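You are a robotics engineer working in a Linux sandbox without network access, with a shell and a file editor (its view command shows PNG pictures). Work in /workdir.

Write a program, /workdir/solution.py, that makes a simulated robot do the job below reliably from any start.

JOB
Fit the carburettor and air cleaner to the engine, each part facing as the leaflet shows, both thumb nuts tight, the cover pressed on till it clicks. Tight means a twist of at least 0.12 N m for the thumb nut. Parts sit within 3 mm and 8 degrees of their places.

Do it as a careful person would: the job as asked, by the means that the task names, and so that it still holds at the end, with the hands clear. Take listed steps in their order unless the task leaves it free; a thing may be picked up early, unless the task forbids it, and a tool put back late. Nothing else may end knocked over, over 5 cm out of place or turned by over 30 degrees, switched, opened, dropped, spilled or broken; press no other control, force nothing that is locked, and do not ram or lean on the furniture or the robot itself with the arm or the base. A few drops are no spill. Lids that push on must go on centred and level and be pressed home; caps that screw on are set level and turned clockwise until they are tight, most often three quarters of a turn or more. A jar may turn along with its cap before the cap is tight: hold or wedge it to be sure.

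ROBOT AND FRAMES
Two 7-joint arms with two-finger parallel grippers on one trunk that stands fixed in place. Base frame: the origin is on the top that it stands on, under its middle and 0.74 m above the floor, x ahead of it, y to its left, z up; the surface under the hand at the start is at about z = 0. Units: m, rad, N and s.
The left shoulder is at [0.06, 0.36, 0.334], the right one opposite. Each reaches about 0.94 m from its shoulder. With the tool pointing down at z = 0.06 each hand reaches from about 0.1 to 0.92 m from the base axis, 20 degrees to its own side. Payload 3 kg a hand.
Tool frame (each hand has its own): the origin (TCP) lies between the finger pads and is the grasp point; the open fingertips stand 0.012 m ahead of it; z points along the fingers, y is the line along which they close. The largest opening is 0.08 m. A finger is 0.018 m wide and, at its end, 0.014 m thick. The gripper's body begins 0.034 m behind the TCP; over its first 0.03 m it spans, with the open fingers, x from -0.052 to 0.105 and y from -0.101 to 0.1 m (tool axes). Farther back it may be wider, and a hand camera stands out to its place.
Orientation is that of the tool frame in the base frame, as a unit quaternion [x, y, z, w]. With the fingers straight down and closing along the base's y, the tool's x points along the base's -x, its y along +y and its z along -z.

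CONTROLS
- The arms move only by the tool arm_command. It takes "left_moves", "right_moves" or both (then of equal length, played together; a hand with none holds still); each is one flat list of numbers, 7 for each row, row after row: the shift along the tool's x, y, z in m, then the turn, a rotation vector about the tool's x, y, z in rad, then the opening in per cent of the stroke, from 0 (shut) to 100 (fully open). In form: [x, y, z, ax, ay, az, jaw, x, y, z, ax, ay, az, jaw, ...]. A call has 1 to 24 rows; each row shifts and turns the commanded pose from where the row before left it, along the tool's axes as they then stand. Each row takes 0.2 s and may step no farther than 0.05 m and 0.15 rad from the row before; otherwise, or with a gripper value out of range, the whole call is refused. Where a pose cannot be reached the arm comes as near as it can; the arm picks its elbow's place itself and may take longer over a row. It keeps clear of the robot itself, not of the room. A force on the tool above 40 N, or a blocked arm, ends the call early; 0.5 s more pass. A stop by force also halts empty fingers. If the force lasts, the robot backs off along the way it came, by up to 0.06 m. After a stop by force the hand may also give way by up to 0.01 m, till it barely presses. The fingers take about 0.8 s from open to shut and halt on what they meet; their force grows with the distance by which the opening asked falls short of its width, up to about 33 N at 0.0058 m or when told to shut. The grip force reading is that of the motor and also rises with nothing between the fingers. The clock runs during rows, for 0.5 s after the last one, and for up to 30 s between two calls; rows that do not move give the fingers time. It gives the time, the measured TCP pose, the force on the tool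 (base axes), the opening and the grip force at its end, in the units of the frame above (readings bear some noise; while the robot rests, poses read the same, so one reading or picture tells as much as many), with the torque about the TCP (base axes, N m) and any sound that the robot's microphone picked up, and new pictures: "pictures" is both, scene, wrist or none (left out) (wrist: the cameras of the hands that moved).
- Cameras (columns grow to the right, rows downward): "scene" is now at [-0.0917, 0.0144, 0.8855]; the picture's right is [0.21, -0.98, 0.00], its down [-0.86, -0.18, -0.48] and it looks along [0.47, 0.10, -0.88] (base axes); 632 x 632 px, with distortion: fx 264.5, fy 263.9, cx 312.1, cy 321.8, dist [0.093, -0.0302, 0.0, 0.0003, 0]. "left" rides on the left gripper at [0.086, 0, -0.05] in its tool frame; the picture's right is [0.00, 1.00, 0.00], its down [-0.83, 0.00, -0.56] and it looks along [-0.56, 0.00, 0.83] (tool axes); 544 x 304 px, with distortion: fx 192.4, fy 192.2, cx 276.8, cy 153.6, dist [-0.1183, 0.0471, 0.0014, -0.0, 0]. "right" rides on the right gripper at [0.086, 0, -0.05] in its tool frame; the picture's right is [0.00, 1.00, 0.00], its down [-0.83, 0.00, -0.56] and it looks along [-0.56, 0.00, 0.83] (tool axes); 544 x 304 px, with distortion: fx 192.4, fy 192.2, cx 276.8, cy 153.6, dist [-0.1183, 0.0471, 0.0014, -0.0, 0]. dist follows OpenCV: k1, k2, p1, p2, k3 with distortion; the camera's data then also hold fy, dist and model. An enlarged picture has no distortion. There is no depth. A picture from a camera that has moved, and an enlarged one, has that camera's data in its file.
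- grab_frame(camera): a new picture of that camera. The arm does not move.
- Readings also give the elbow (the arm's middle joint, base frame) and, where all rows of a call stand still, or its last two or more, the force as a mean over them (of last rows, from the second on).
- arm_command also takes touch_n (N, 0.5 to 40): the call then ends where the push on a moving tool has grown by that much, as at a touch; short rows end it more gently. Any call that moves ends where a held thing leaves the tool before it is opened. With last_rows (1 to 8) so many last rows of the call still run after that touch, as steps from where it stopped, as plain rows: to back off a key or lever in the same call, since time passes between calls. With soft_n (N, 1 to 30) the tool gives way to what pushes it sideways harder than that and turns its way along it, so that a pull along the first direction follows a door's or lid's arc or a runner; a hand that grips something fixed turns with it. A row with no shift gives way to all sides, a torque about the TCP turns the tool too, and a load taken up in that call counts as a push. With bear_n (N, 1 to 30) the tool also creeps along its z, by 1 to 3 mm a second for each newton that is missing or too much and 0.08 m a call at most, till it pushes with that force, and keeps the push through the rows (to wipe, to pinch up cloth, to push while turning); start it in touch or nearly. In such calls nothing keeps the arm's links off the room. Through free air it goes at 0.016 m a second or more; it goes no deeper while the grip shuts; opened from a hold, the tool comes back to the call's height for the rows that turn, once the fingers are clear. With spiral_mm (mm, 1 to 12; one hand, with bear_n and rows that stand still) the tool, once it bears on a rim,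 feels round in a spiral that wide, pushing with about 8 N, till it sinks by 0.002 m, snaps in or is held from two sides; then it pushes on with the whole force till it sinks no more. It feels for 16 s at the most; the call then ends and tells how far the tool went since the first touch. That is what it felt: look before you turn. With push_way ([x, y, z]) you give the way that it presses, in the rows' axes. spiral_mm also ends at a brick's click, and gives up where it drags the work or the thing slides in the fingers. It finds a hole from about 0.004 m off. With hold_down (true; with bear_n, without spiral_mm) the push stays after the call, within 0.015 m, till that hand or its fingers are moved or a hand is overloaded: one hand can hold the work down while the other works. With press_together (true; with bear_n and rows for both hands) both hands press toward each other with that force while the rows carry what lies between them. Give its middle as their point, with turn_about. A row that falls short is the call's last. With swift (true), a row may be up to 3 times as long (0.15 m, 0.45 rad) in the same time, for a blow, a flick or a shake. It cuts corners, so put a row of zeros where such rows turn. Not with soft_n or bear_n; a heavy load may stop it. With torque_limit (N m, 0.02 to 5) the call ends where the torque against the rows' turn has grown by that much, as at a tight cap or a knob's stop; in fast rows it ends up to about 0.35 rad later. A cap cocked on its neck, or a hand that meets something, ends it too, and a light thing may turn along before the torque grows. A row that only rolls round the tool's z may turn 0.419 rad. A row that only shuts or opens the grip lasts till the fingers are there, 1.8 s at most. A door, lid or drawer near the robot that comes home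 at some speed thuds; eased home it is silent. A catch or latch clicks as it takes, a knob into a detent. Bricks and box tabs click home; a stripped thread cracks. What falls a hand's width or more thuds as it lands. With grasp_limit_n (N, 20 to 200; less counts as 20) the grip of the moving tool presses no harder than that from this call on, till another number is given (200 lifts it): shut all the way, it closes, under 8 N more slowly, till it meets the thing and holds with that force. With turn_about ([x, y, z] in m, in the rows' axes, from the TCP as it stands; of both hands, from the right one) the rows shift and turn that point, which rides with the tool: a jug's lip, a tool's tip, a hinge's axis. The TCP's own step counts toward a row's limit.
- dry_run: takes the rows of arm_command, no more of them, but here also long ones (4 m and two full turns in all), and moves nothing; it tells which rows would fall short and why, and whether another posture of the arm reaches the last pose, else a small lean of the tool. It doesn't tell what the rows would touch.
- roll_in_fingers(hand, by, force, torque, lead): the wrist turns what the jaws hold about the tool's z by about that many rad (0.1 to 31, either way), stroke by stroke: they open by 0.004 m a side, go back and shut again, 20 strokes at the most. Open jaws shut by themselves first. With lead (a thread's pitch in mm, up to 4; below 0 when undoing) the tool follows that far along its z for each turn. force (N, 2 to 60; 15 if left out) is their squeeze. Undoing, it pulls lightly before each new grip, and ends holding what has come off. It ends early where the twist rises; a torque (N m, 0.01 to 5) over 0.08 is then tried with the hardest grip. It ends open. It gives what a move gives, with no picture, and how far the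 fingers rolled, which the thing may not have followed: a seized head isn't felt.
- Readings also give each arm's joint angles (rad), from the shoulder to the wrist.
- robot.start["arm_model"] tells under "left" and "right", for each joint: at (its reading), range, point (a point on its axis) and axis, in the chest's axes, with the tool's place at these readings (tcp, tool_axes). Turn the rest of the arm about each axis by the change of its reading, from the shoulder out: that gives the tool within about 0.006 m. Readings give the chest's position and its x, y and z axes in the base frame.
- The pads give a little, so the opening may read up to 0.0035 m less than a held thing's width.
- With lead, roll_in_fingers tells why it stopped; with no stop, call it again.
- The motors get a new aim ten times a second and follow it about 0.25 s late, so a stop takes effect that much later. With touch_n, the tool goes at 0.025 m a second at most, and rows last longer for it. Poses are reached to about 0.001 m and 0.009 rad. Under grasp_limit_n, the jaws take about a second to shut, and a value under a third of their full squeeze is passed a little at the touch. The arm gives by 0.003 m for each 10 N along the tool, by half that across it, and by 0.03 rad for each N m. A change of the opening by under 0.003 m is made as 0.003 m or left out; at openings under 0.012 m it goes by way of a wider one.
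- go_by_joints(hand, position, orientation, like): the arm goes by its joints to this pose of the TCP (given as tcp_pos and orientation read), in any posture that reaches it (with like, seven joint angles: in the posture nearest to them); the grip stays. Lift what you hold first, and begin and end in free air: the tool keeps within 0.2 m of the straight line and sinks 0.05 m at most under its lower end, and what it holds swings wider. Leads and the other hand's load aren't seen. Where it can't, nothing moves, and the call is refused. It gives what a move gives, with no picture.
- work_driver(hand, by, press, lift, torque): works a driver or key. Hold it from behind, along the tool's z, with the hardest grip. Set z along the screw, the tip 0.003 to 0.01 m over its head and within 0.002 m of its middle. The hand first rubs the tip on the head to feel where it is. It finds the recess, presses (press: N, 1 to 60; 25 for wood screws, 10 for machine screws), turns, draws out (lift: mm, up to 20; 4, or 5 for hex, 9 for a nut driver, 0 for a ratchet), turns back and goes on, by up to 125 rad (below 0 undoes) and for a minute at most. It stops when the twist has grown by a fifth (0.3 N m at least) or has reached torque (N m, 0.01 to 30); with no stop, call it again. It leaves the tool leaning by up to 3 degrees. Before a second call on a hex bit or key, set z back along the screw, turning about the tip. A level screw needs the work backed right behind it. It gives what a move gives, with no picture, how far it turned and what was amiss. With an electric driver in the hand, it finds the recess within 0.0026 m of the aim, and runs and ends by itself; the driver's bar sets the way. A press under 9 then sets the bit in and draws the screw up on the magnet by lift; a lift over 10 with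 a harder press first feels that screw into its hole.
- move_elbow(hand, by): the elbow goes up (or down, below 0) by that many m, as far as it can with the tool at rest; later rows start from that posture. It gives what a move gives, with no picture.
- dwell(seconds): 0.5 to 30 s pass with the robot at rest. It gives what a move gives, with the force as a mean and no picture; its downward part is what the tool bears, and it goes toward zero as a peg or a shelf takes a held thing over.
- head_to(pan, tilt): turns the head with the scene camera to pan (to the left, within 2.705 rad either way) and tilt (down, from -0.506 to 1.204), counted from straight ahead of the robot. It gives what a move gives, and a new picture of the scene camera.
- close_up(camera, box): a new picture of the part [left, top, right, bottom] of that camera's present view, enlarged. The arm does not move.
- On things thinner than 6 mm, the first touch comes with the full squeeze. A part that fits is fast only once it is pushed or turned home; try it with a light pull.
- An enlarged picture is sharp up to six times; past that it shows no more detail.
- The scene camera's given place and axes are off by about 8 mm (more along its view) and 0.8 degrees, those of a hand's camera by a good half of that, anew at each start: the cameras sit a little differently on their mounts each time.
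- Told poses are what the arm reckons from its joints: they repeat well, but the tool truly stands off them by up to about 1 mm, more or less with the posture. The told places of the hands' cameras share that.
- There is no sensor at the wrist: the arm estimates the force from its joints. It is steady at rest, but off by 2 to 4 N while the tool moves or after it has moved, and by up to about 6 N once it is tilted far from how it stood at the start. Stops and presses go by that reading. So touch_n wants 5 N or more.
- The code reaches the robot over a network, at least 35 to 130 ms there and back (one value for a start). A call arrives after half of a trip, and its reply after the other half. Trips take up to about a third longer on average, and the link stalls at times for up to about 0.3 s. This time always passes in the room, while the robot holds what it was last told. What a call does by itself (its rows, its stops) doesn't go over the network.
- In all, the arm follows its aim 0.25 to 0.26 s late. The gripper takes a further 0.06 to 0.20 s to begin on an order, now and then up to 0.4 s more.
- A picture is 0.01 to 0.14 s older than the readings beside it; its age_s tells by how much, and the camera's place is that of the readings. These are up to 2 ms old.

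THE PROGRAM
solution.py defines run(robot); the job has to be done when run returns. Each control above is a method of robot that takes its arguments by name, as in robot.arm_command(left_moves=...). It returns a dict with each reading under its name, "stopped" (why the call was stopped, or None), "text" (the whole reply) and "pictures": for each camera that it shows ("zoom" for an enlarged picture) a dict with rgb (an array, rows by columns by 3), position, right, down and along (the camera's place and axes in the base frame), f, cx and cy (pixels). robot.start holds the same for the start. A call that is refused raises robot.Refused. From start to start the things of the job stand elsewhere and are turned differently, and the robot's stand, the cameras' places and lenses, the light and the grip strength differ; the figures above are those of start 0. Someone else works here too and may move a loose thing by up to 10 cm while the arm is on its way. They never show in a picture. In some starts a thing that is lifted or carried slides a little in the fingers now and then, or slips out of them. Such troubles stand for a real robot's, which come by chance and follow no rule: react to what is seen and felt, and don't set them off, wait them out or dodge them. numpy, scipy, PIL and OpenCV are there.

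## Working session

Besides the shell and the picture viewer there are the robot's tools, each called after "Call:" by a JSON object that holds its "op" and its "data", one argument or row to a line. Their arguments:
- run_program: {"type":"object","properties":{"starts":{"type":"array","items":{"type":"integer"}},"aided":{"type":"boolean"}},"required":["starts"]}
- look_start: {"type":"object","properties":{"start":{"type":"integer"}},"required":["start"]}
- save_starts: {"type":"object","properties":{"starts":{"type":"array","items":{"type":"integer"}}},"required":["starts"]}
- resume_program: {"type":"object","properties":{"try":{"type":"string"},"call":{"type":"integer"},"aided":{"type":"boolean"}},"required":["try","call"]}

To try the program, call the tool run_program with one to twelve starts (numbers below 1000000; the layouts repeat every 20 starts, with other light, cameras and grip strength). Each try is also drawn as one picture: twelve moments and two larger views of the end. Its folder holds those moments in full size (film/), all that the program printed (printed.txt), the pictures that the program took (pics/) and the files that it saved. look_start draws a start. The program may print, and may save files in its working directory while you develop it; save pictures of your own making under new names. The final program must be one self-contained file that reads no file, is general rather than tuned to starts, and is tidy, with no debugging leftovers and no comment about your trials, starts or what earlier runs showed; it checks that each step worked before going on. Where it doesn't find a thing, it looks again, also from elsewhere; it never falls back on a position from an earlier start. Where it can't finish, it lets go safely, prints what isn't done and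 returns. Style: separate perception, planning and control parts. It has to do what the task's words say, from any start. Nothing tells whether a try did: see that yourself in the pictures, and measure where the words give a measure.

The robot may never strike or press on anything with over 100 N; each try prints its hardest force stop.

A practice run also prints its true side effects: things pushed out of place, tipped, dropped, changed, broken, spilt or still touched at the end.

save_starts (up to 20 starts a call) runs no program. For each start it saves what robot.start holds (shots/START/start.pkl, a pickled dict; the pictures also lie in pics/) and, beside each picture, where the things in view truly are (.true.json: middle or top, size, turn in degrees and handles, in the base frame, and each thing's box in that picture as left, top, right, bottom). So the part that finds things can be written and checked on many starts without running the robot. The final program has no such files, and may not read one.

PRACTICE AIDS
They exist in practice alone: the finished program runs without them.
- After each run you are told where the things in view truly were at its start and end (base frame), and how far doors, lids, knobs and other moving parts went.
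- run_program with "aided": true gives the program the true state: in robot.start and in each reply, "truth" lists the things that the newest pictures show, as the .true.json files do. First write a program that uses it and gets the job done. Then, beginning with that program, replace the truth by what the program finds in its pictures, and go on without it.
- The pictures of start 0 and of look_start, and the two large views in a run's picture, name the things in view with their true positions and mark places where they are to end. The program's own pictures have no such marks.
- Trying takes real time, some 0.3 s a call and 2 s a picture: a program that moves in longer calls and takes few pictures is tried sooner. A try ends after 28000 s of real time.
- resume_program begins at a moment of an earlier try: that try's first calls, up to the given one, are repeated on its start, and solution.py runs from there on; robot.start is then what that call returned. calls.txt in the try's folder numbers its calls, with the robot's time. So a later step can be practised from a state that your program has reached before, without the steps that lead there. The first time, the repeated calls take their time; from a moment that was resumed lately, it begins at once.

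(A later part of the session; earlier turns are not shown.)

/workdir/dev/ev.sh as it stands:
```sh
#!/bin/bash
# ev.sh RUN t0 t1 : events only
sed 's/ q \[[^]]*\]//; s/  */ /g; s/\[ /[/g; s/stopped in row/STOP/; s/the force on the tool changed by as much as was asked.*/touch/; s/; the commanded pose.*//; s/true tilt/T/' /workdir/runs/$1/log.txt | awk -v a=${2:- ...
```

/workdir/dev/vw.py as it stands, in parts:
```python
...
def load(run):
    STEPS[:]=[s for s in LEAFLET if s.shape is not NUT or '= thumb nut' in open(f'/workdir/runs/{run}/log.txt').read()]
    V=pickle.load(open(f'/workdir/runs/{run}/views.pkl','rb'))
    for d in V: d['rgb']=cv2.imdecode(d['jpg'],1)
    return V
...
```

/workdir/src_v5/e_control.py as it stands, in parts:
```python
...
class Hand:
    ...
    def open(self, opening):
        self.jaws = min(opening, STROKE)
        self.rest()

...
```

```bash
cd /workdir && python3 dev/vw.py 2 024_start88 32 33 34 35 && python3 - <<'E'
import pickle
V=pickle.load(open('runs/024_start88/views.pkl','rb')) if False else None
E
cat dev/vw.py | head -40; W=200 dev/ev.sh 024_start88 110 600 | head -70
```

```text
# vw.py RUN cols idx... : views with their fitted models
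exec(open('/workdir/dev/off.py').read())
BY={s.name:s for s in SH.values()}
STEPS=list(LEAFLET)
def load(run):
    STEPS[:]=[s for s in LEAFLET if s.shape is not NUT or '= thumb nut' in open(f'/workdir/runs/{run}/log.txt').read()]
    V=pickle.load(open(f'/workdir/runs/{run}/views.pkl','rb'))
    for d in V: d['rgb']=cv2.imdecode(d['jpg'],1)
    return V
def view(d): return View(d,d['tool'],d['width'],d['mount'],d.get('cast',np.zeros(3,np.float32)))
def panel(d,t,size=400,plain=False):
    v=view(d)
    if d['fits'] and not plain:
        name,pose,sup,col,scr=d['fits'][-1]; im,_=overlay(v,BY[name] if name in BY else assembly(tuple(STEPS[:name])),pose,2,scr); t+=' %s %.2f %.2f'%(name,sup,col)
    else: im=cv2.resize(v.rgb,None,fx=2,fy=2,interpolation=cv2.INTER_CUBIC)
    out=cv2.resize(im,(size,size*9//16),interpolation=cv2.INTER_AREA)
    return label(out,t+' '+d['tag'])
if __name__=='__main__':
    cols=int(sys.argv[1]); ims=[]
    for a in sys.argv[2:]:
        if '_' in a: V=load(a); run=a.split('start')[1]
        else: ims.append(panel(V[int(a.rstrip('p'))],f'{run}/{a}',min(1600//cols,800),a.endswith('p')))
    tile(ims,cols)
 123.7 v45 seek identify gasket sup 0.46 col 0.80 [405.1 143.2 27.7] tilt 10.7 yaw -178.0 ERR [115.1 -81.8 7.7] T 0 yaw -90.0
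 123.7 v46 seek identify gasket sup 0.43 col 0.96 [384.6 97.2 97. ] tilt 12.4 yaw 174.8 ERR [8.6 44.2 -59. ] T 33 yaw -87.0
 123.7 v47 seek identify gasket sup 0.44 col 0.88 [385.4 91.7 102.7] tilt 4.5 yaw -18.7 ERR [9.4 38.7 -53.3] T 33 yaw -87.0
 130.0 v49 seek identify gasket sup 0.96 col 0.96 [289.9 226.2 21.6] tilt 0.0 yaw 90.0 ERR [-0.1 1.2 1.6] T 0 yaw -90.0
 130.0 v50 seek identify gasket sup 0.52 col 0.72 [391.6 14.7 101.9] tilt 26.8 yaw 93.7 ERR [15.6 -38.3 -54.1] T 33 yaw -87.0
 132.5 v52 seek identify gasket sup 0.44 col 0.61 [420. 20.3 30.6] tilt 19.9 yaw 98.0 ERR [44. -32.7 -125.4] T 33 yaw -87.0
 132.5 v53 seek identify gasket sup 0.99 col 0.96 [288.7 224.3 25.1] tilt 6.1 yaw 89.8 ERR [-1.3 -0.7 5.1] T 0 yaw -90.0
 132.5 v54 seek identify gasket sup 0.65 col 0.30 [375.7 49.6 91.6] tilt 0.0 yaw 89.7 ERR [-0.3 -3.4 -64.4] T 33 yaw -87.0
 132.5 v55 seek identify gasket sup 0.60 col 0.29 [375. 50. 94.5] tilt 0.0 yaw 89.9 ERR [-1. -3. -61.5] T 33 yaw -87.0
 140.6 v57 seek identify gasket sup 0.43 col 0.74 [417.8 73.2 34.8] tilt 19.6 yaw -61.9 ERR [41.8 20.2 -121.2] T 33 yaw -87.0
 140.6 v58 seek identify gasket sup 0.96 col 0.97 [287.8 224.3 21.9] tilt 0.0 yaw 90.4 ERR [-2.2 -0.7 1.9] T 0 yaw -90.0
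 140.6 v59 seek identify gasket sup 0.68 col 0.94 [390. 58.3 114.4] tilt 38.0 yaw 92.8 ERR [14. 5.3 -41.6] T 33 yaw -87.0
 140.6 PLAN gasket right angle 27 relpitch 15 tilt 53 cost 6.90 [1.4 0.3 -0.1 1.9 -0.7 1.5 -0.6]
 144.6 #119 DRY right hand would fall short: row 2, 3, 4 (row 2: the arm would meet the other arm; short by 0.031 m and 0.0 rad; another posture of the arm reaches the last pose)
 144.6 PLAN gasket right angle 27 relpitch 15 tilt 53 cost 6.90 [1.4 0.3 -0.1 1.9 -0.7 1.5 -0.6]
 145.8 #121 DRY right hand would fall short: row 2, 3, 4 (row 2: the arm would meet the other arm; short by 0.031 m and 0.0 rad; another posture of the arm reaches the last pose)
 145.8 PLAN gasket left angle 27 relpitch 15 tilt 53 cost 8.94 [-1.9 0.9 2.2 3. -2. 0.3 -2. ]
 150.4 #123 go_by_joints REFUSED it found no way there; nothing moved
 155.5 v60 pick track gasket sup 0.56 col 0.55 [384.1 54.3 105.7] tilt 14.6 yaw 119.3 ERR [8.1 1.3 -50.3] T 33 yaw -87.0
 155.5 PRINT gasket: it is no longer where it was
 203.9 v70 seek identify gasket sup 0.50 col 0.81 [404.4 140. 31.8] tilt 11.6 yaw 6.2 ERR [114.4 -85. 11.8] T 0 yaw -90.0
 203.9 v71 seek identify gasket sup 0.60 col 0.84 [389.6 92. 100. ] tilt 19.8 yaw -71.8 ERR [13.6 39. -56. ] T 33 yaw -87.0
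 203.9 v72 seek identify gasket sup 0.40 col 0.88 [384.3 87.9 107.7] tilt 5.9 yaw 163.3 ERR [8.3 34.9 -48.3] T 33 yaw -87.0
 203.9 PLAN gasket right angle 0 relpitch 0 tilt 20 cost 3.63 [1.3 0.2 -0.2 1.9 -0.3 1.2 -0.7]
 208.9 v73 pick track gasket sup 0.53 col 0.49 [367.3 79.9 89.5] tilt 27.3 yaw 4.6 ERR [-8.7 26.9 -66.5] T 33 yaw -87.0
 208.9 PRINT gasket: it is no longer where it was
 251.5 v83 seek identify gasket sup 0.49 col 0.81 [403.6 140.6 28.9] tilt 16.7 yaw 9.7 ERR [113.6 -84.4 8.9] T 0 yaw -90.0
 251.5 v84 seek identify gasket sup 0.44 col 0.89 [385.8 94. 97. ] tilt 6.2 yaw 157.6 ERR [9.8 41. -59. ] T 33 yaw -87.0
 251.5 v85 seek identify gasket sup 0.43 col 0.89 [384.6 87.9 105.5] tilt 8.7 yaw 157.6 ERR [8.6 34.9 -50.5] T 33 yaw -87.0
 257.9 v87 seek identify gasket sup 1.00 col 0.96 [289.2 226. 20.6] tilt 0.0 yaw 90.0 ERR [-0.8 1. 0.6] T 0 yaw -90.0
 257.9 v88 seek identify gasket sup 0.46 col 0.91 [390.4 13.4 100.5] tilt 25.6 yaw 97.7 ERR [14.4 -39.6 -55.5] T 33 yaw -87.0
 257.9 v89 seek identify gasket sup 0.51 col 0.32 [394.1 36.5 107.3] tilt 0.0 yaw 69.5 ERR [18.1 -16.5 -48.7] T 33 yaw -87.0
 260.4 v91 seek identify gasket sup 0.49 col 0.64 [406.9 36.7 37.1] tilt 24.1 yaw 101.2 ERR [30.9 -16.3 -118.9] T 33 yaw -87.0
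 260.4 v92 seek identify gasket sup 0.98 col 0.96 [288.6 224.9 26.1] tilt 5.3 yaw 89.9 ERR [-1.4 -0.1 6.1] T 0 yaw -90.0
 260.4 v93 seek identify gasket sup 0.65 col 0.30 [375.6 50.1 91.3] tilt 0.0 yaw 89.6 ERR [-0.4 -2.9 -64.7] T 33 yaw -87.0
 260.4 v94 seek identify gasket sup 0.63 col 0.30 [374.9 50.6 94.7] tilt 0.0 yaw -90.2 ERR [-1.1 -2.4 -61.3] T 33 yaw -87.0
 268.5 v96 seek identify gasket sup 0.48 col 0.76 [417.6 68.9 39.2] tilt 28.0 yaw -96.9 ERR [41.6 15.9 -116.8] T 33 yaw -87.0
 268.5 v97 seek identify gasket sup 0.97 col 0.97 [288.1 221.6 27.5] tilt 3.5 yaw 90.0 ERR [-1.9 -3.4 7.5] T 0 yaw -90.0
 268.5 v98 seek identify gasket sup 0.60 col 0.93 [393.2 59.1 105.6] tilt 34.1 yaw 92.6 ERR [17.2 6.1 -50.4] T 33 yaw -87.0
 268.5 v99 seek identify gasket sup 0.68 col 0.98 [383.3 57.1 129.9] tilt 29.1 yaw 97.3 ERR [7.3 4.1 -26.1] T 33 yaw -87.0
 268.5 PLAN gasket right angle 0 relpitch 12 tilt 40 cost 2.27 [1.3 0.3 -0.2 1.8 -0.5 1.5 -0.4]
 273.7 v100 pick track gasket sup 0.52 col 0.97 [378. 51.6 137.7] tilt 9.7 yaw 96.4 ERR [2. -1.4 -18.3] T 33 yaw -87.0
 273.7 PRINT gasket: it is no longer where it was
 317.6 v110 seek identify gasket sup 0.49 col 0.82 [404.9 139.5 32.2] tilt 12.2 yaw 5.9 ERR [114.9 -85.5 12.2] T 0 yaw -90.0
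 317.6 v111 seek identify gasket sup 0.44 col 0.83 [388.7 98.6 93.7] tilt 24.1 yaw -144.0 ERR [12.7 45.6 -62.3] T 33 yaw -87.0
 317.6 v112 seek identify gasket sup 0.43 col 0.88 [388.6 88. 106.5] tilt 10.0 yaw 9.7 ERR [12.6 35. -49.5] T 33 yaw -87.0
 324.0 v114 seek identify gasket sup 0.99 col 0.97 [290. 225.8 21.3] tilt 0.0 yaw 90.0 ERR [-0. 0.8 1.3] T 0 yaw -90.0
 324.0 v115 seek identify gasket sup 0.55 col 0.66 [388.1 23.7 94.1] tilt 7.4 yaw 100.5 ERR [12.1 -29.3 -61.9] T 33 yaw -87.0
 324.0 v116 seek identify gasket sup 0.48 col 0.40 [394.3 36.2 109.8] tilt 4.7 yaw -113.9 ERR [18.3 -16.8 -46.2] T 33 yaw -87.0
 326.5 v118 seek identify gasket sup 0.40 col 0.58 [418.9 22.3 36.4] tilt 6.5 yaw 97.4 ERR [42.9 -30.7 -119.6] T 33 yaw -87.0
 326.5 v119 seek identify gasket sup 0.99 col 0.96 [288.8 225.2 25.9] tilt 5.6 yaw 89.9 ERR [-1.2 0.2 5.9] T 0 yaw -90.0
 326.5 v120 seek identify gasket sup 0.64 col 0.30 [375.7 50.3 91.6] tilt 0.0 yaw -90.2 ERR [-0.3 -2.7 -64.4] T 33 yaw -87.0
 326.5 v121 seek identify gasket sup 0.65 col 0.32 [374.2 51.2 97.8] tilt 4.5 yaw 90.6 ERR [-1.8 -1.8 -58.2] T 33 yaw -87.0
 334.6 v123 seek identify gasket sup 0.43 col 0.71 [417.3 77.6 35.2] tilt 19.4 yaw 107.6 ERR [41.3 24.6 -120.8] T 33 yaw -87.0
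 334.6 v124 seek identify gasket sup 0.99 col 0.97 [288.1 222.4 27.7] tilt 3.6 yaw 90.0 ERR [-1.9 -2.6 7.7] T 0 yaw -90.0
 334.6 v125 seek identify gasket sup 0.49 col 0.98 [390.6 60.7 108.6] tilt 23.8 yaw 113.7 ERR [14.6 7.7 -47.4] T 33 yaw -87.0
 334.6 v126 seek identify gasket sup 0.62 col 0.96 [389.7 58.4 116.5] tilt 37.2 yaw 92.5 ERR [13.7 5.4 -39.5] T 33 yaw -87.0
 334.6 PLAN gasket right angle 27 relpitch 12 tilt 49 cost 7.92 [1.4 0.3 -0.1 1.9 -0.7 1.5 -0.7]
 338.9 #260 DRY right hand would fall short: row 3, 4 (row 3: the arm would meet the other arm; short by 0.02 m and 0.0 rad; another posture of the arm reaches the last pose)
 338.9 PLAN gasket right angle 27 relpitch 12 tilt 49 cost 7.92 [1.4 0.3 -0.1 1.9 -0.7 1.5 -0.7]
 340.0 #262 DRY right hand would fall short: row 3, 4 (row 3: the arm would meet the other arm; short by 0.02 m and 0.0 rad; another posture of the arm reaches the last pose)
 340.0 PLAN gasket left angle 27 relpitch 12 tilt 49 cost 9.93 [-2.2 0.6 2.6 2.9 -2.1 -0. -1.6]
 352.3 v127 pick track gasket sup 0.46 col 0.68 [388.6 47.7 124.4] tilt 38.4 yaw 105.2 ERR [12.6 -5.3 -31.6] T 33 yaw -87.0
 352.3 PRINT gasket: it is no longer where it was
 404.2 v137 seek identify gasket sup 0.49 col 0.84 [404.9 139.7 32.4] tilt 12.0 yaw 5.4 ERR [114.9 -85.3 12.4] T 0 yaw -90.0
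 404.2 v138 seek identify gasket sup 0.46 col 0.89 [385.9 92. 102.6] tilt 4.0 yaw -16.4 ERR [9.9 39. -53.4] T 33 yaw -87.0
 404.2 v139 seek identify gasket sup 0.46 col 0.89 [385.6 91.2 103.5] tilt 4.8 yaw -16.1 ERR [9.6 38.2 -52.5] T 33 yaw -87.0
 410.5 v141 seek identify gasket sup 0.99 col 0.96 [289.7 226.1 20.9] tilt 0.0 yaw 90.1 ERR [-0.3 1.1 0.9] T 0 yaw -90.0
 410.5 v142 seek identify gasket sup 0.47 col 0.70 [387.4 10.1 106.2] tilt 19.9 yaw 98.3 ERR [11.4 -42.9 -49.8] T 33 yaw -87.0
 410.5 v143 seek identify gasket sup 0.37 col 0.74 [390.2 17.6 106.3] tilt 1.9 yaw 107.7 ERR [14.2 -35.4 -49.7] T 33 yaw -87.0
```

View /workdir/pics/a.png

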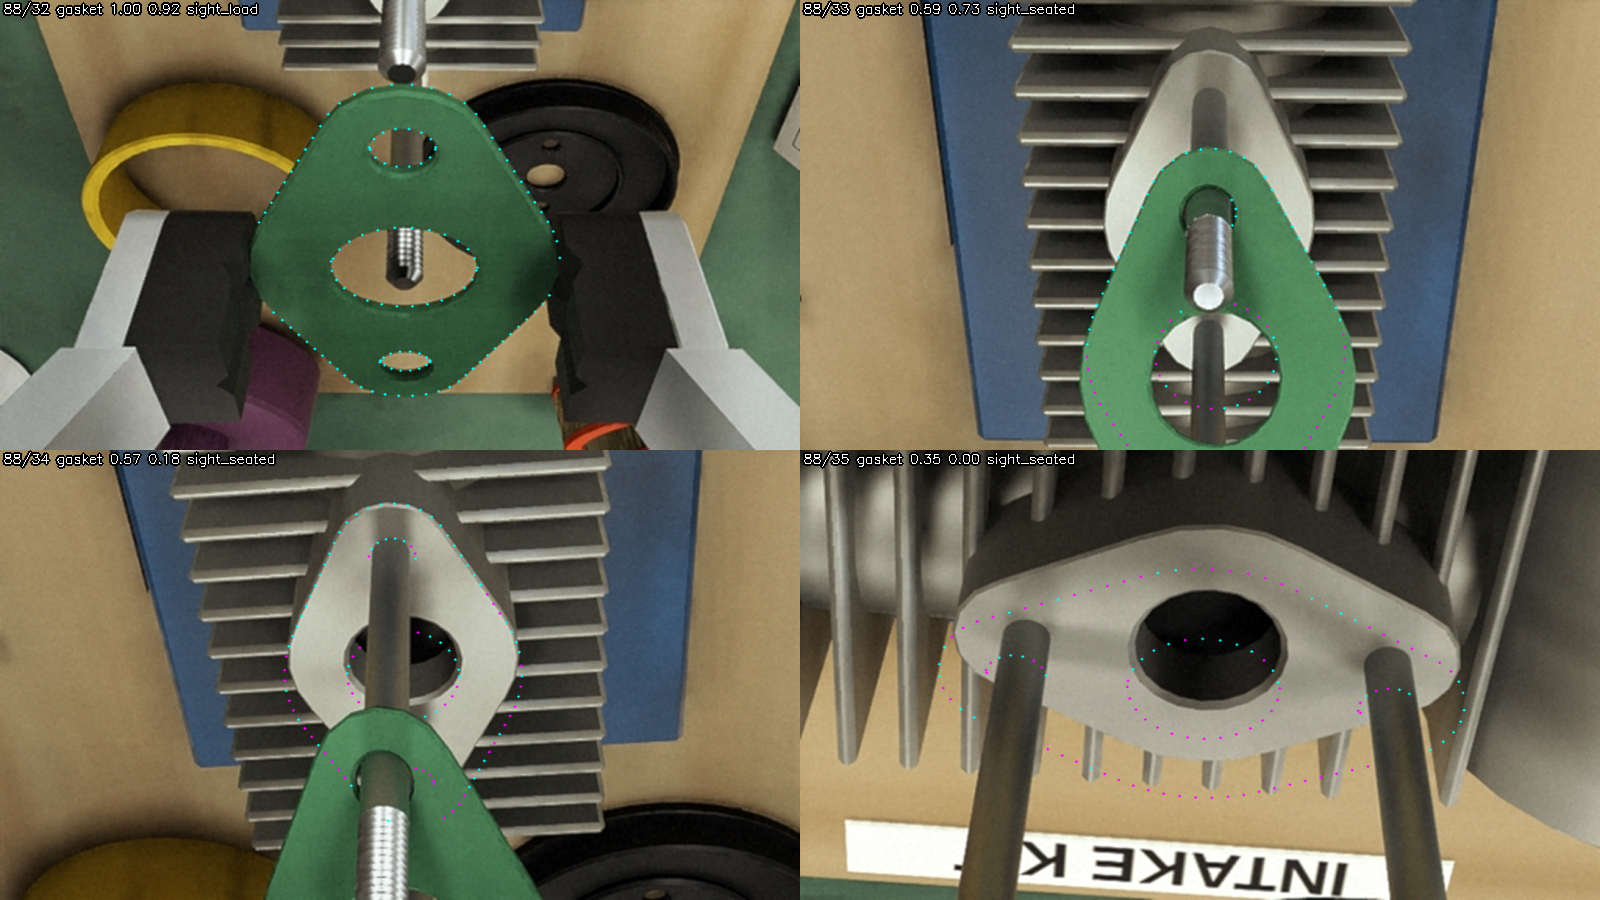

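```bash
cd /workdir && G='PLAN|PRINT|STOP|stopped|heard|REFUSED|DRY|=====| v[0-9]+ |#' W=190 dev/ev.sh 024_start100 0 900 | awk '/===== gasket/{n++} n>=2' | grep -v "seek identify" | head -150
```

```text
 160.1 ===== gasket cpu 9.0 real 215
 160.1 PLAN gasket right angle 0 relpitch 0 tilt 0 cost 2.05 [1.2 0.6 -0.1 1.2 0. 1.3 -0.4]
 163.7 #139 l go_ 0 p [300.1 659.9 380.5] F [-2.2 -1. -0.4] w 75.6 g 0 
 168.0 #140 r go_ 0 p [336.4 317.4 299.1] F [0.8 0.3 0.1] w 79.9 g 0 
 171.2 #142 r arm 6 p [291.9 324.3 104.2] F [-4.1 1.7 1.2] w 54.1 g 0 
 171.2 v50 pick track gasket sup 0.96 col 0.98 [290.3 326.1 19.6] tilt 0.0 yaw 90.0 ERR [0.3 1.1 -0.4] T 0 yaw -90.0
 174.1 #144 r arm 11 {'touch_n': 11.0} p [290.8 326.5 51.7] F [-0.4 2.3 1. ] w 54.1 g 0 
 174.1 v51 pick track gasket sup 0.92 col 0.97 [290.1 326.2 19.8] tilt 0.0 yaw 89.8 ERR [0.1 1.2 -0.2] T 0 yaw -90.0
 174.1 v51 pick settle gasket sup 0.90 col 0.97 [290.2 326. 19.9] tilt 0.0 yaw 89.9 ERR [0.2 1. -0.1] T 0 yaw -90.0
 175.1 #146 r arm 1 p [291. 326.6 46.9] F [-1.9 -0.5 2.3] w 54.1 g 0 
 176.6 #147 r arm 4 {'touch_n': 7.0} p [290.2 326.3 26.9] F [-0.9 2.2 0.7] w 54.1 g 0 
 178.6 #148 r arm 2 {'grasp_limit_n': 20.0} p [290.1 326.3 27. ] F [-1.1 2. 1.1] w 36.3 g 19 
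 179.4 #149 r arm 1 p [290.1 326.3 38.8] F [0.1 2.2 0.7] w 36.3 g 18 
 181.6 #150 r arm 8 p [337. 316.7 300.1] F [-1.4 0.9 0.4] w 36.3 g 18 
 184.2 #151 r go_ 0 p [375.1 167.3 238.5] F [-0.1 3.4 -0.1] w 24.1 g 0 stopped (right hand): the held thing left the tool
 184.2 PRINT gasket: stopped (right hand): the held thing left the tool
 185.2 #152 r arm 2 p [375.2 167.3 238.4] F [-0.6 3.1 0.5] w 0.3 g 0 
 186.4 #153 r arm 2 p [375.2 167.3 238.4] F [-0.6 3.1 0.5] w 8.3 g 0 
 188.7 #154 r go_ 0 p [365. -89.6 420. ] F [-1.3 4.5 0.7] w 8.3 g 0 
 192.2 #156 r go_ 0 p [299.9 -660.2 379.7] F [-3. 3.8 0.3] w 8.3 g 0 
 194.3 #157 l go_ 0 p [365.2 389.8 420.2] F [-1. 0.6 -0.6] w 75.6 g 0 
 194.3 PLAN gasket right angle -27 relpitch 0 tilt 0 cost 4.84 [0.6 0.3 0.3 1.8 -0.1 1.1 -2.4]
 196.9 #160 l go_ 0 p [300. 660.2 379.8] F [-0.4 -1.6 0.7] w 75.6 g 0 
 200.9 #161 r go_ 0 p [471.5 124.2 299.6] F [-0.9 1.4 0. ] w 8.3 g 0 
 202.6 #163 r arm 5 p [472.2 123.4 102.6] F [-1. 1.8 1.1] w 53.8 g 0 
 202.6 v55 pick track gasket sup 1.00 col 0.96 [472.8 119.6 10.8] tilt 0.0 yaw 36.0 ERR [-0.2 -0.4 -0.2] T 0 yaw 36.0
 202.6 PRINT gasket: it lies otherwise than it seemed
 205.3 #165 r arm 10 p [472. 124.1 300.5] F [-2.5 2.9 1.2] w 53.8 g 0 
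 205.3 PLAN gasket right angle -27 relpitch 0 tilt 0 cost 7.68 [0.6 0.3 0.3 1.8 -0.1 1.1 -2.4]
 206.4 #166 r go_ 0 p [472.3 119.5 299.9] F [-1.5 2.6 0.2] w 53.8 g 0 
 208.1 #168 r arm 5 p [473. 120.2 103.7] F [-1.6 3.2 0.1] w 53.8 g 0 
 208.1 v56 pick track gasket sup 1.00 col 0.95 [472.8 119.8 11.3] tilt 0.0 yaw 36.0 ERR [-0.2 -0.2 0.3] T 0 yaw 36.0
 211.0 #170 r arm 11 {'touch_n': 11.0} p [472.3 119.3 48.2] F [-1.1 2.3 0.3] w 53.8 g 0 
 211.0 v57 pick track gasket sup 1.00 col 0.92 [471.9 119.4 10.8] tilt 0.0 yaw 35.9 ERR [-1.1 -0.6 -0.2] T 0 yaw 36.0
 211.0 v57 pick settle gasket sup 0.99 col 0.92 [472.2 119.6 10.9] tilt 0.0 yaw 36.1 ERR [-0.8 -0.4 -0.1] T 0 yaw 36.0
 212.1 #172 r arm 2 p [472.6 119.5 43.4] F [-1.4 2.4 1.2] w 53.8 g 0 
 213.9 #173 r arm 5 {'touch_n': 7.0} p [472.2 119. 22.7] F [-2.1 2. 3.3] w 53.8 g 0 STOP 5 (right hand): touch
 215.9 #174 r arm 2 {'grasp_limit_n': 20.0} p [472.2 119.1 22.6] F [-1.9 2.3 2.3] w 37.3 g 20 
 216.7 #175 r arm 1 p [472.2 118.7 34.5] F [0.6 2.7 1.6] w 37.3 g 20 
 218.7 #176 r arm 7 p [472.3 119.4 300.6] F [-0.9 3. -1.3] w 37.3 g 20 
 222.7 #177 r go_ 0 p [382.6 164.2 243.1] F [-1.7 2.2 0.7] w 24.4 g 0 stopped (right hand): the held thing left the tool
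 222.7 PRINT gasket: stopped (right hand): the held thing left the tool
 223.6 #178 r arm 2 p [382.6 164.2 243.1] F [-1.7 2.3 0.7] w 2.0 g 0 
 224.8 #179 r arm 2 p [382.6 164.2 243.1] F [-1.8 2.3 0.6] w 9.9 g 0 
 226.7 #180 r go_ 0 p [365.4 -90.1 419.4] F [-3.3 3.4 1.3] w 9.9 g 0 
 230.2 #182 r go_ 0 p [299.7 -660. 379.6] F [-1.5 2.4 -0.4] w 9.9 g 0 
 232.3 #183 l go_ 0 p [364.6 389.7 420.2] F [-0.2 1.2 -2.4] w 75.6 g 0 
 233.9 #185 l go_ 0 p [329.8 199.8 419.9] F [1.1 -0.1 -1.5] w 75.6 g 0 
 236.8 #187 l go_ 0 p [300.2 660.2 380.1] F [0.1 0.3 0.4] w 75.6 g 0 
 240.6 #188 r go_ 0 p [330. 100.4 420.1] F [-2. 1.9 2.6] w 9.9 g 0 
 244.2 #190 r go_ 0 p [299.6 -660.5 380.2] F [-0.6 1. 0.2] w 9.9 g 0 
 245.7 #191 l go_ 0 p [330.2 570.1 420.5] F [-2. 0.2 -1. ] w 75.6 g 0 
 247.3 #193 l go_ 0 p [300.3 660. 379.7] F [-0.7 -0.5 1. ] w 75.6 g 0 
 249.8 #194 r go_ 0 p [329.4 -269.8 420.4] F [-2.6 2.8 4.4] w 9.9 g 0 
 251.8 #196 r go_ 0 p [449.4 0.3 419.6] F [-1.8 3. 0.5] w 9.9 g 0 
 255.3 #198 r go_ 0 p [299.6 -660.5 380.2] F [-2. 1.6 1.2] w 9.9 g 0 
 257.7 #199 l go_ 0 p [450.2 299.6 420. ] F [-1.5 2.2 -1.7] w 75.6 g 0 
 260.2 #201 l go_ 0 p [299.9 660. 380.5] F [-0.5 -2.4 1.7] w 75.6 g 0 
 263.5 #202 r go_ 0 p [364.3 -89.7 419.8] F [-2.2 4.1 2.8] w 9.9 g 0 
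 268.0 #207 r go_ 0 p [299.6 -659.7 379.6] F [-0.5 1.7 -0.3] w 9.9 g 0 
 271.2 #208 l go_ 0 p [365.3 172.9 377.4] F [1.1 0.1 -0.6] w 75.6 g 0 
 271.2 v70 inspect track gasket sup 0.95 col 0.87 [388.7 156.8 129.7] tilt 35.4 yaw -124.1 ERR [0.7 0.8 -1.3] T 144 yaw -124.0
 271.2 PRINT gasket: there is no way to take hold of it
 271.2 PLAN gasket right angle -27 relpitch 22 tilt 18 cost 7.84 [1.3 0.3 -0.2 1.8 -0.3 1.1 0.9]
 274.9 #210 l go_ 0 p [300.4 659.5 379.5] F [1. -0.4 -0.7] w 75.6 g 0 
 279.3 #211 r go_ 0 p [364.5 172.2 299.7] F [0.4 1.2 1.8] w 9.9 g 0 
 280.9 #213 r arm 2 p [364.7 172. 221.1] F [-0.2 3. 0.2] w 54.1 g 0 
 280.9 v71 pick track gasket sup 0.91 col 0.95 [388.5 156.9 131.5] tilt 32.0 yaw -125.2 ERR [0.5 0.9 0.5] T 144 yaw -124.0
 283.8 #215 r arm 11 {'touch_n': 11.0} p [381.6 162.6 171.7] F [-2.8 1.6 0.2] w 54.1 g 0 
 283.8 v72 pick track gasket sup 0.94 col 0.89 [388. 157.3 132.4] tilt 32.6 yaw -122.8 ERR [0. 1.3 1.4] T 144 yaw -124.0
 283.8 v72 pick settle gasket sup 0.90 col 0.89 [387.9 157.1 132.4] tilt 30.0 yaw -126.4 ERR [-0.1 1.1 1.4] T 144 yaw -124.0
 284.9 #217 r arm 2 p [382.6 162.3 165.9] F [-0.5 2.6 0.8] w 54.1 g 0 
 286.7 #218 r arm 6 {'touch_n': 7.0} p [387.3 159.1 143.1] F [-1.5 -0.2 4.9] w 54.1 g 0 
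 288.7 #219 r arm 2 {'grasp_limit_n': 20.0} p [383.6 163.7 142.9] F [-5.9 13.1 1.8] w 28.7 g 6 
 288.7 PRINT gasket: the fingers did not close on it
 290.6 #220 r arm 2 p [383.4 163.6 143. ] F [-0.2 2. 1.4] w 36.6 g 0 
 292.2 #221 r arm 5 p [365.4 171.8 221.2] F [-2.1 1.2 -1. ] w 36.3 g 0 
 293.2 #222 r arm 2 p [364.9 172. 299.7] F [-0.6 1. 1.5] w 36.3 g 0 
 293.2 PLAN gasket right angle 0 relpitch 12 tilt 24 cost 4.64 [1.4 0.2 -0.2 1.9 -0.4 1.1 0.6]
 294.7 #223 r go_ 0 p [353. 172.3 300.1] F [-1.4 -1.2 1.1] w 36.3 g 0 
 295.8 #225 r arm 2 p [353.5 172.2 220.3] F [-2.2 0.7 1.9] w 54.5 g 0 
 295.8 v73 pick track gasket sup 0.63 col 0.98 [386.4 149.9 131.7] tilt 30.5 yaw -118.0 ERR [-1.6 0.9 3.7] T 141 yaw -95.0
 295.8 PRINT gasket: it lies otherwise than it seemed
 297.4 #227 r arm 4 p [352.9 172.4 299.9] F [-1. 2.8 1.1] w 54.5 g 0 
 297.4 PLAN gasket left angle 90 relpitch 22 tilt 10 cost 5.64 [0.5 -0.6 0. 2.8 0.2 0.8 -0.1]
 302.0 #228 r go_ 0 p [299.7 -660.2 379.8] F [-1.2 2.5 0.1] w 54.5 g 0 
 305.1 #229 l go_ 0 p [379.9 162.5 300.1] F [1.5 1. 1.5] w 75.6 g 0 
 306.1 #231 l arm 2 p [379.7 163.3 220.4] F [-1.5 0.8 3.6] w 75.6 g 0 
 306.1 v74 pick track gasket sup 0.99 col 0.70 [388. 149.5 128.1] tilt 37.2 yaw -95.0 ERR [0. 0.5 0.1] T 141 yaw -95.0
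 306.1 PRINT gasket: it lies otherwise than it seemed
 307.9 #233 l arm 4 p [379.4 163.5 300. ] F [0.6 -0.6 2. ] w 75.6 g 0 
 307.9 PLAN gasket right angle 90 relpitch 12 tilt 49 cost 5.76 [1.7 0. -0.5 2.2 -1.1 0.9 -1. ]
 311.2 #234 l go_ 0 p [299.9 660.1 379.9] F [1.2 1.1 0.8] w 75.6 g 0 
 316.1 #235 r go_ 0 p [322.7 146.5 299.8] F [-0.5 -2.7 1.9] w 54.5 g 0 
 317.4 #237 r arm 3 p [322.2 145.7 185.6] F [-3. 0.6 4. ] w 78.5 g 0 
 317.4 v75 pick track gasket sup 0.93 col 0.98 [387.9 149.3 127.9] tilt 39.2 yaw -95.0 ERR [-0.1 0.3 -0.1] T 141 yaw -95.0
 320.5 #239 r arm 12 {'touch_n': 11.0} p [363.5 148.6 148.5] F [-2.9 -1.8 -0.3] w 78.5 g 0 
 320.5 v76 pick track gasket sup 1.00 col 0.98 [387.5 149.5 127.5] tilt 39.2 yaw -95.1 ERR [-0.5 0.5 -0.5] T 141 yaw -95.0
 320.5 v76 pick settle gasket sup 0.92 col 0.98 [387.5 149.2 128.8] tilt 40.4 yaw -95.1 ERR [-0.5 0.2 0.8] T 141 yaw -95.0
 321.4 #241 r arm 1 p [366.6 148.5 145.8] F [-1.3 1.6 0.9] w 78.5 g 0 
 322.8 #242 r arm 4 {'touch_n': 7.0} p [382.6 148.9 132.9] F [-2.1 -0.1 3.2] w 78.5 g 0 
 328.6 #243 r arm 2 {'grasp_limit_n': 20.0} p [384.3 144.4 131.7] F [-2.3 -12.9 1.3] w 58.7 g 17 
 329.9 #244 r arm 1 p [384.1 144.7 140.1] F [-2.6 -7.3 -10.7] w 58.1 g 20 
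 329.9 PRINT gasket: the arm fell short
 330.8 #245 r arm 2 p [384.1 144.7 140.2] F [-2.5 -7.2 -10.2] w 58.1 g 20 
 332.2 #246 r arm 1 p [394.5 142.7 149. ] F [0.3 7. 0.3] w 42.6 g 13 
 332.2 PRINT gasket: the arm fell short
 333.2 #247 r arm 2 p [394.7 145.2 149.9] F [3. 13.6 3.1] w 37.0 g 13 
 335.7 #248 r arm 2 p [395. 148.2 150.5] F [-1.9 -1.5 0.8] w 44.6 g 0 
 336.5 #249 r arm 1 p [402.6 139.6 151.7] F [-7.4 17.2 -1. ] w 46.5 g 8 
 336.5 PRINT gasket: the arm fell short
 337.3 #250 r arm 1 p [415.1 127.5 155.7] F [-11.3 2.7 4.9] w 44.6 g 0 
 337.3 PRINT gasket: the arm fell short
 338.2 #251 r arm 1 p [432.6 115.9 156.8] F [-2. -1.1 1.8] w 44.6 g 0 
 338.2 PRINT gasket: the arm fell short
 339.0 #252 r arm 1 p [437.6 113.2 159.5] F [-14.6 6.4 -2. ] w 44.6 g 0 
 339.0 PRINT While clearing the hand: the arm fell short.
 339.8 #253 r arm 1 p [450.2 105.6 164.7] F [-16.1 9.9 -0.6] w 44.6 g 0 
 342.4 #254 r arm 10 p [404.2 90.8 318.7] F [-0.4 -0.8 -0.4] w 44.6 g 0 
 342.4 PRINT While clearing the hand: the arm fell short.
 342.4 PRINT Stopped: too many setbacks with the gasket. Not fitted: gasket, carburettor, filter base, filter element, pre-filter sleeve, filter cover.
```

```bash
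cd /workdir && cat dev/slips.py; ls runs | cut -c1-3 | sort -u | tr '\n' ' '; python3 dev/slips.py 015 016 017 018 019 020 021 022 023 024
```

```text
import re,glob,sys,collections
N=collections.Counter(); S=collections.Counter()
for f in sorted(sum([glob.glob(f'runs/{r}_start*/log.txt') for r in sys.argv[1:]],[])):
    part=None; grip=None; out=[]
    for l in open(f):
        m=re.search(r'PLAN (.*) (left|right) angle',l)
        if m: part=m[1]
        m=re.search(r'^ *(\S+) #\d+ . arm 2 \{.grasp_limit_n.: (\S+)\} p \[([^]]*)\].* w (\S+) g (\S+)',l)
        if m and float(m[4])>1:
            grip=[part,float(m[1]),float(m[3].split()[2]),float(m[4]),float(m[5]),'']; out.append(grip); N[part]+=1
        if 'DROP' in l and grip: grip[5]='test'; grip=None
        if grip and ('left the tool' in l and '#' in l):
            grip[5]='SLIP after %.1f s'%(float(l.split()[0])-grip[1]); S[part]+=1; grip=None
    for g in out:
        if 'SLIP' in g[5] or g[0]=='filter base' and 'base' in sys.argv: print(f[5:-8],*g)
print({k:(S[k],N[k]) for k in N})
002 003 004 005 006 007 008 009 010 011 012 013 014 015 016 017 018 019 020 021 022 023 024 017_start50 carburettor 228.0 46.8 58.0 28.0 SLIP after 1.6 s
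017_start53 baffle plate 137.6 26.6 67.6 18.0 SLIP after 1.5 s
017_start55 filter element 250.4 43.2 10.2 21.0 SLIP after 1.3 s
018_start70 filter base 258.2 26.6 69.6 29.0 SLIP after 5.0 s
018_start73 insulator block 148.7 21.9 37.8 43.0 SLIP after 1.3 s
018_start78 carburettor 201.5 45.4 57.8 41.0 SLIP after 3.0 s
018_start78 thumb nut 292.5 28.8 14.9 41.0 SLIP after 4.8 s
019_start70 carburettor 273.1 46.4 57.9 29.0 SLIP after 2.5 s
019_start70 filter base 341.0 27.0 69.6 29.0 SLIP after 5.0 s
020_start67 baffle plate 214.8 22.8 67.6 20.0 SLIP after 0.9 s
021_start88 filter base 316.6 26.8 69.0 45.0 SLIP after 2.2 s
021_start88 filter base 338.7 26.8 69.0 45.0 SLIP after 2.2 s
021_start88 filter base 360.2 26.8 69.0 45.0 SLIP after 1.4 s
021_start93 filter base 217.3 26.3 69.0 38.0 SLIP after 13.1 s
024_start100 gasket 178.6 27.0 36.3 19.0 SLIP after 5.6 s
024_start100 gasket 215.9 22.6 37.3 20.0 SLIP after 6.8 s
024_start104 baffle plate 156.0 27.9 67.7 18.0 SLIP after 2.3 s
024_start70 carburettor 194.0 46.1 57.9 29.0 SLIP after 1.6 s
024_start70 carburettor 225.9 46.5 57.9 28.0 SLIP after 2.8 s
024_start88 gasket 743.2 162.9 36.7 17.0 SLIP after 1.0 s
{'gasket': (3, 129), 'insulator block': (1, 72), 'baffle plate': (3, 63), 'carburettor': (5, 52), 'filter base': (6, 52), 'filter element': (1, 39), 'pre-filter sleeve': (0, 37), 'filter cover': (0, 40), 'thumb nut': (1, 68)}
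```

```bash
cd /workdir && grep -h -B1 "fell short" runs/02[1-4]_start*/log.txt | grep "#" | sed 's/ q \[[^]]*\]//; s/  */ /g' | cut -c1-330 | awk '{k=$0; sub(/^.* g [0-9]+/,"",k); if (c[substr(k,1,60)]++<3) print}'
```

```text
 545.7 #387 l arm 7 p [ 253.8 -316.9 90.6] F [-0.2 0.3 0.9] w 35.0 g 39 left hand out of reach, approached as far as the arm can: row 1 (row 1: the arm would meet the other arm; short by 0.022 m and 0.0 rad) | stops so far: 1, the hardest at 40 N
 547.5 #389 l arm 3 p [ 254. -316.9 90.6] F [-0.3 0.4 0.8] w 35.0 g 39 left hand out of reach, approached as far as the arm can: row 1 (row 1: the arm would meet the other arm; short by 0.019 m and 0.0 rad) | stops so far: 1, the hardest at 40 N
 549.2 #391 l arm 3 p [ 254. -316.9 90.6] F [-0.2 0.4 0.9] w 35.0 g 39 left hand out of reach, approached as far as the arm can: row 1 (row 1: the arm would meet the other arm; short by 0.019 m and 0.0 rad) | stops so far: 1, the hardest at 40 N
 544.3 #387 r arm 5 {'touch_n': 7.0} p [ 246.1 -364.1 80.1] F [-0.5 0. -1.5] w 51.0 g 0 right hand out of reach, approached as far as the arm can: row 2 (row 2: the arm would meet the robot's body; short by 0.004 m and 0.0 rad)
 557.9 #397 r arm 5 {'touch_n': 7.0} p [ 246.8 -364.3 80. ] F [-0.8 0.3 -1.2] w 51.0 g 0 right hand out of reach, approached as far as the arm can: row 2 (row 2: the arm would meet the robot's body; short by 0.004 m and 0.0 rad)
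 570.0 #407 r arm 4 {'touch_n': 7.0} p [ 248.3 -363.9 83.1] F [-1.4 -0.8 -2.5] w 51.0 g 0 right hand out of reach, approached as far as the arm can: row 1 (row 1: the arm would meet the robot's body; short by 0.005 m and 0.0 rad)
 329.9 #244 r arm 1 p [384.1 144.7 140.1] F [ -2.6 -7.3 -10.7] w 58.1 g 20 
 332.2 #246 r arm 1 p [394.5 142.7 149. ] F [0.3 7. 0.3] w 42.6 g 13 
 336.5 #249 r arm 1 p [402.6 139.6 151.7] F [-7.4 17.2 -1. ] w 46.5 g 8 
```

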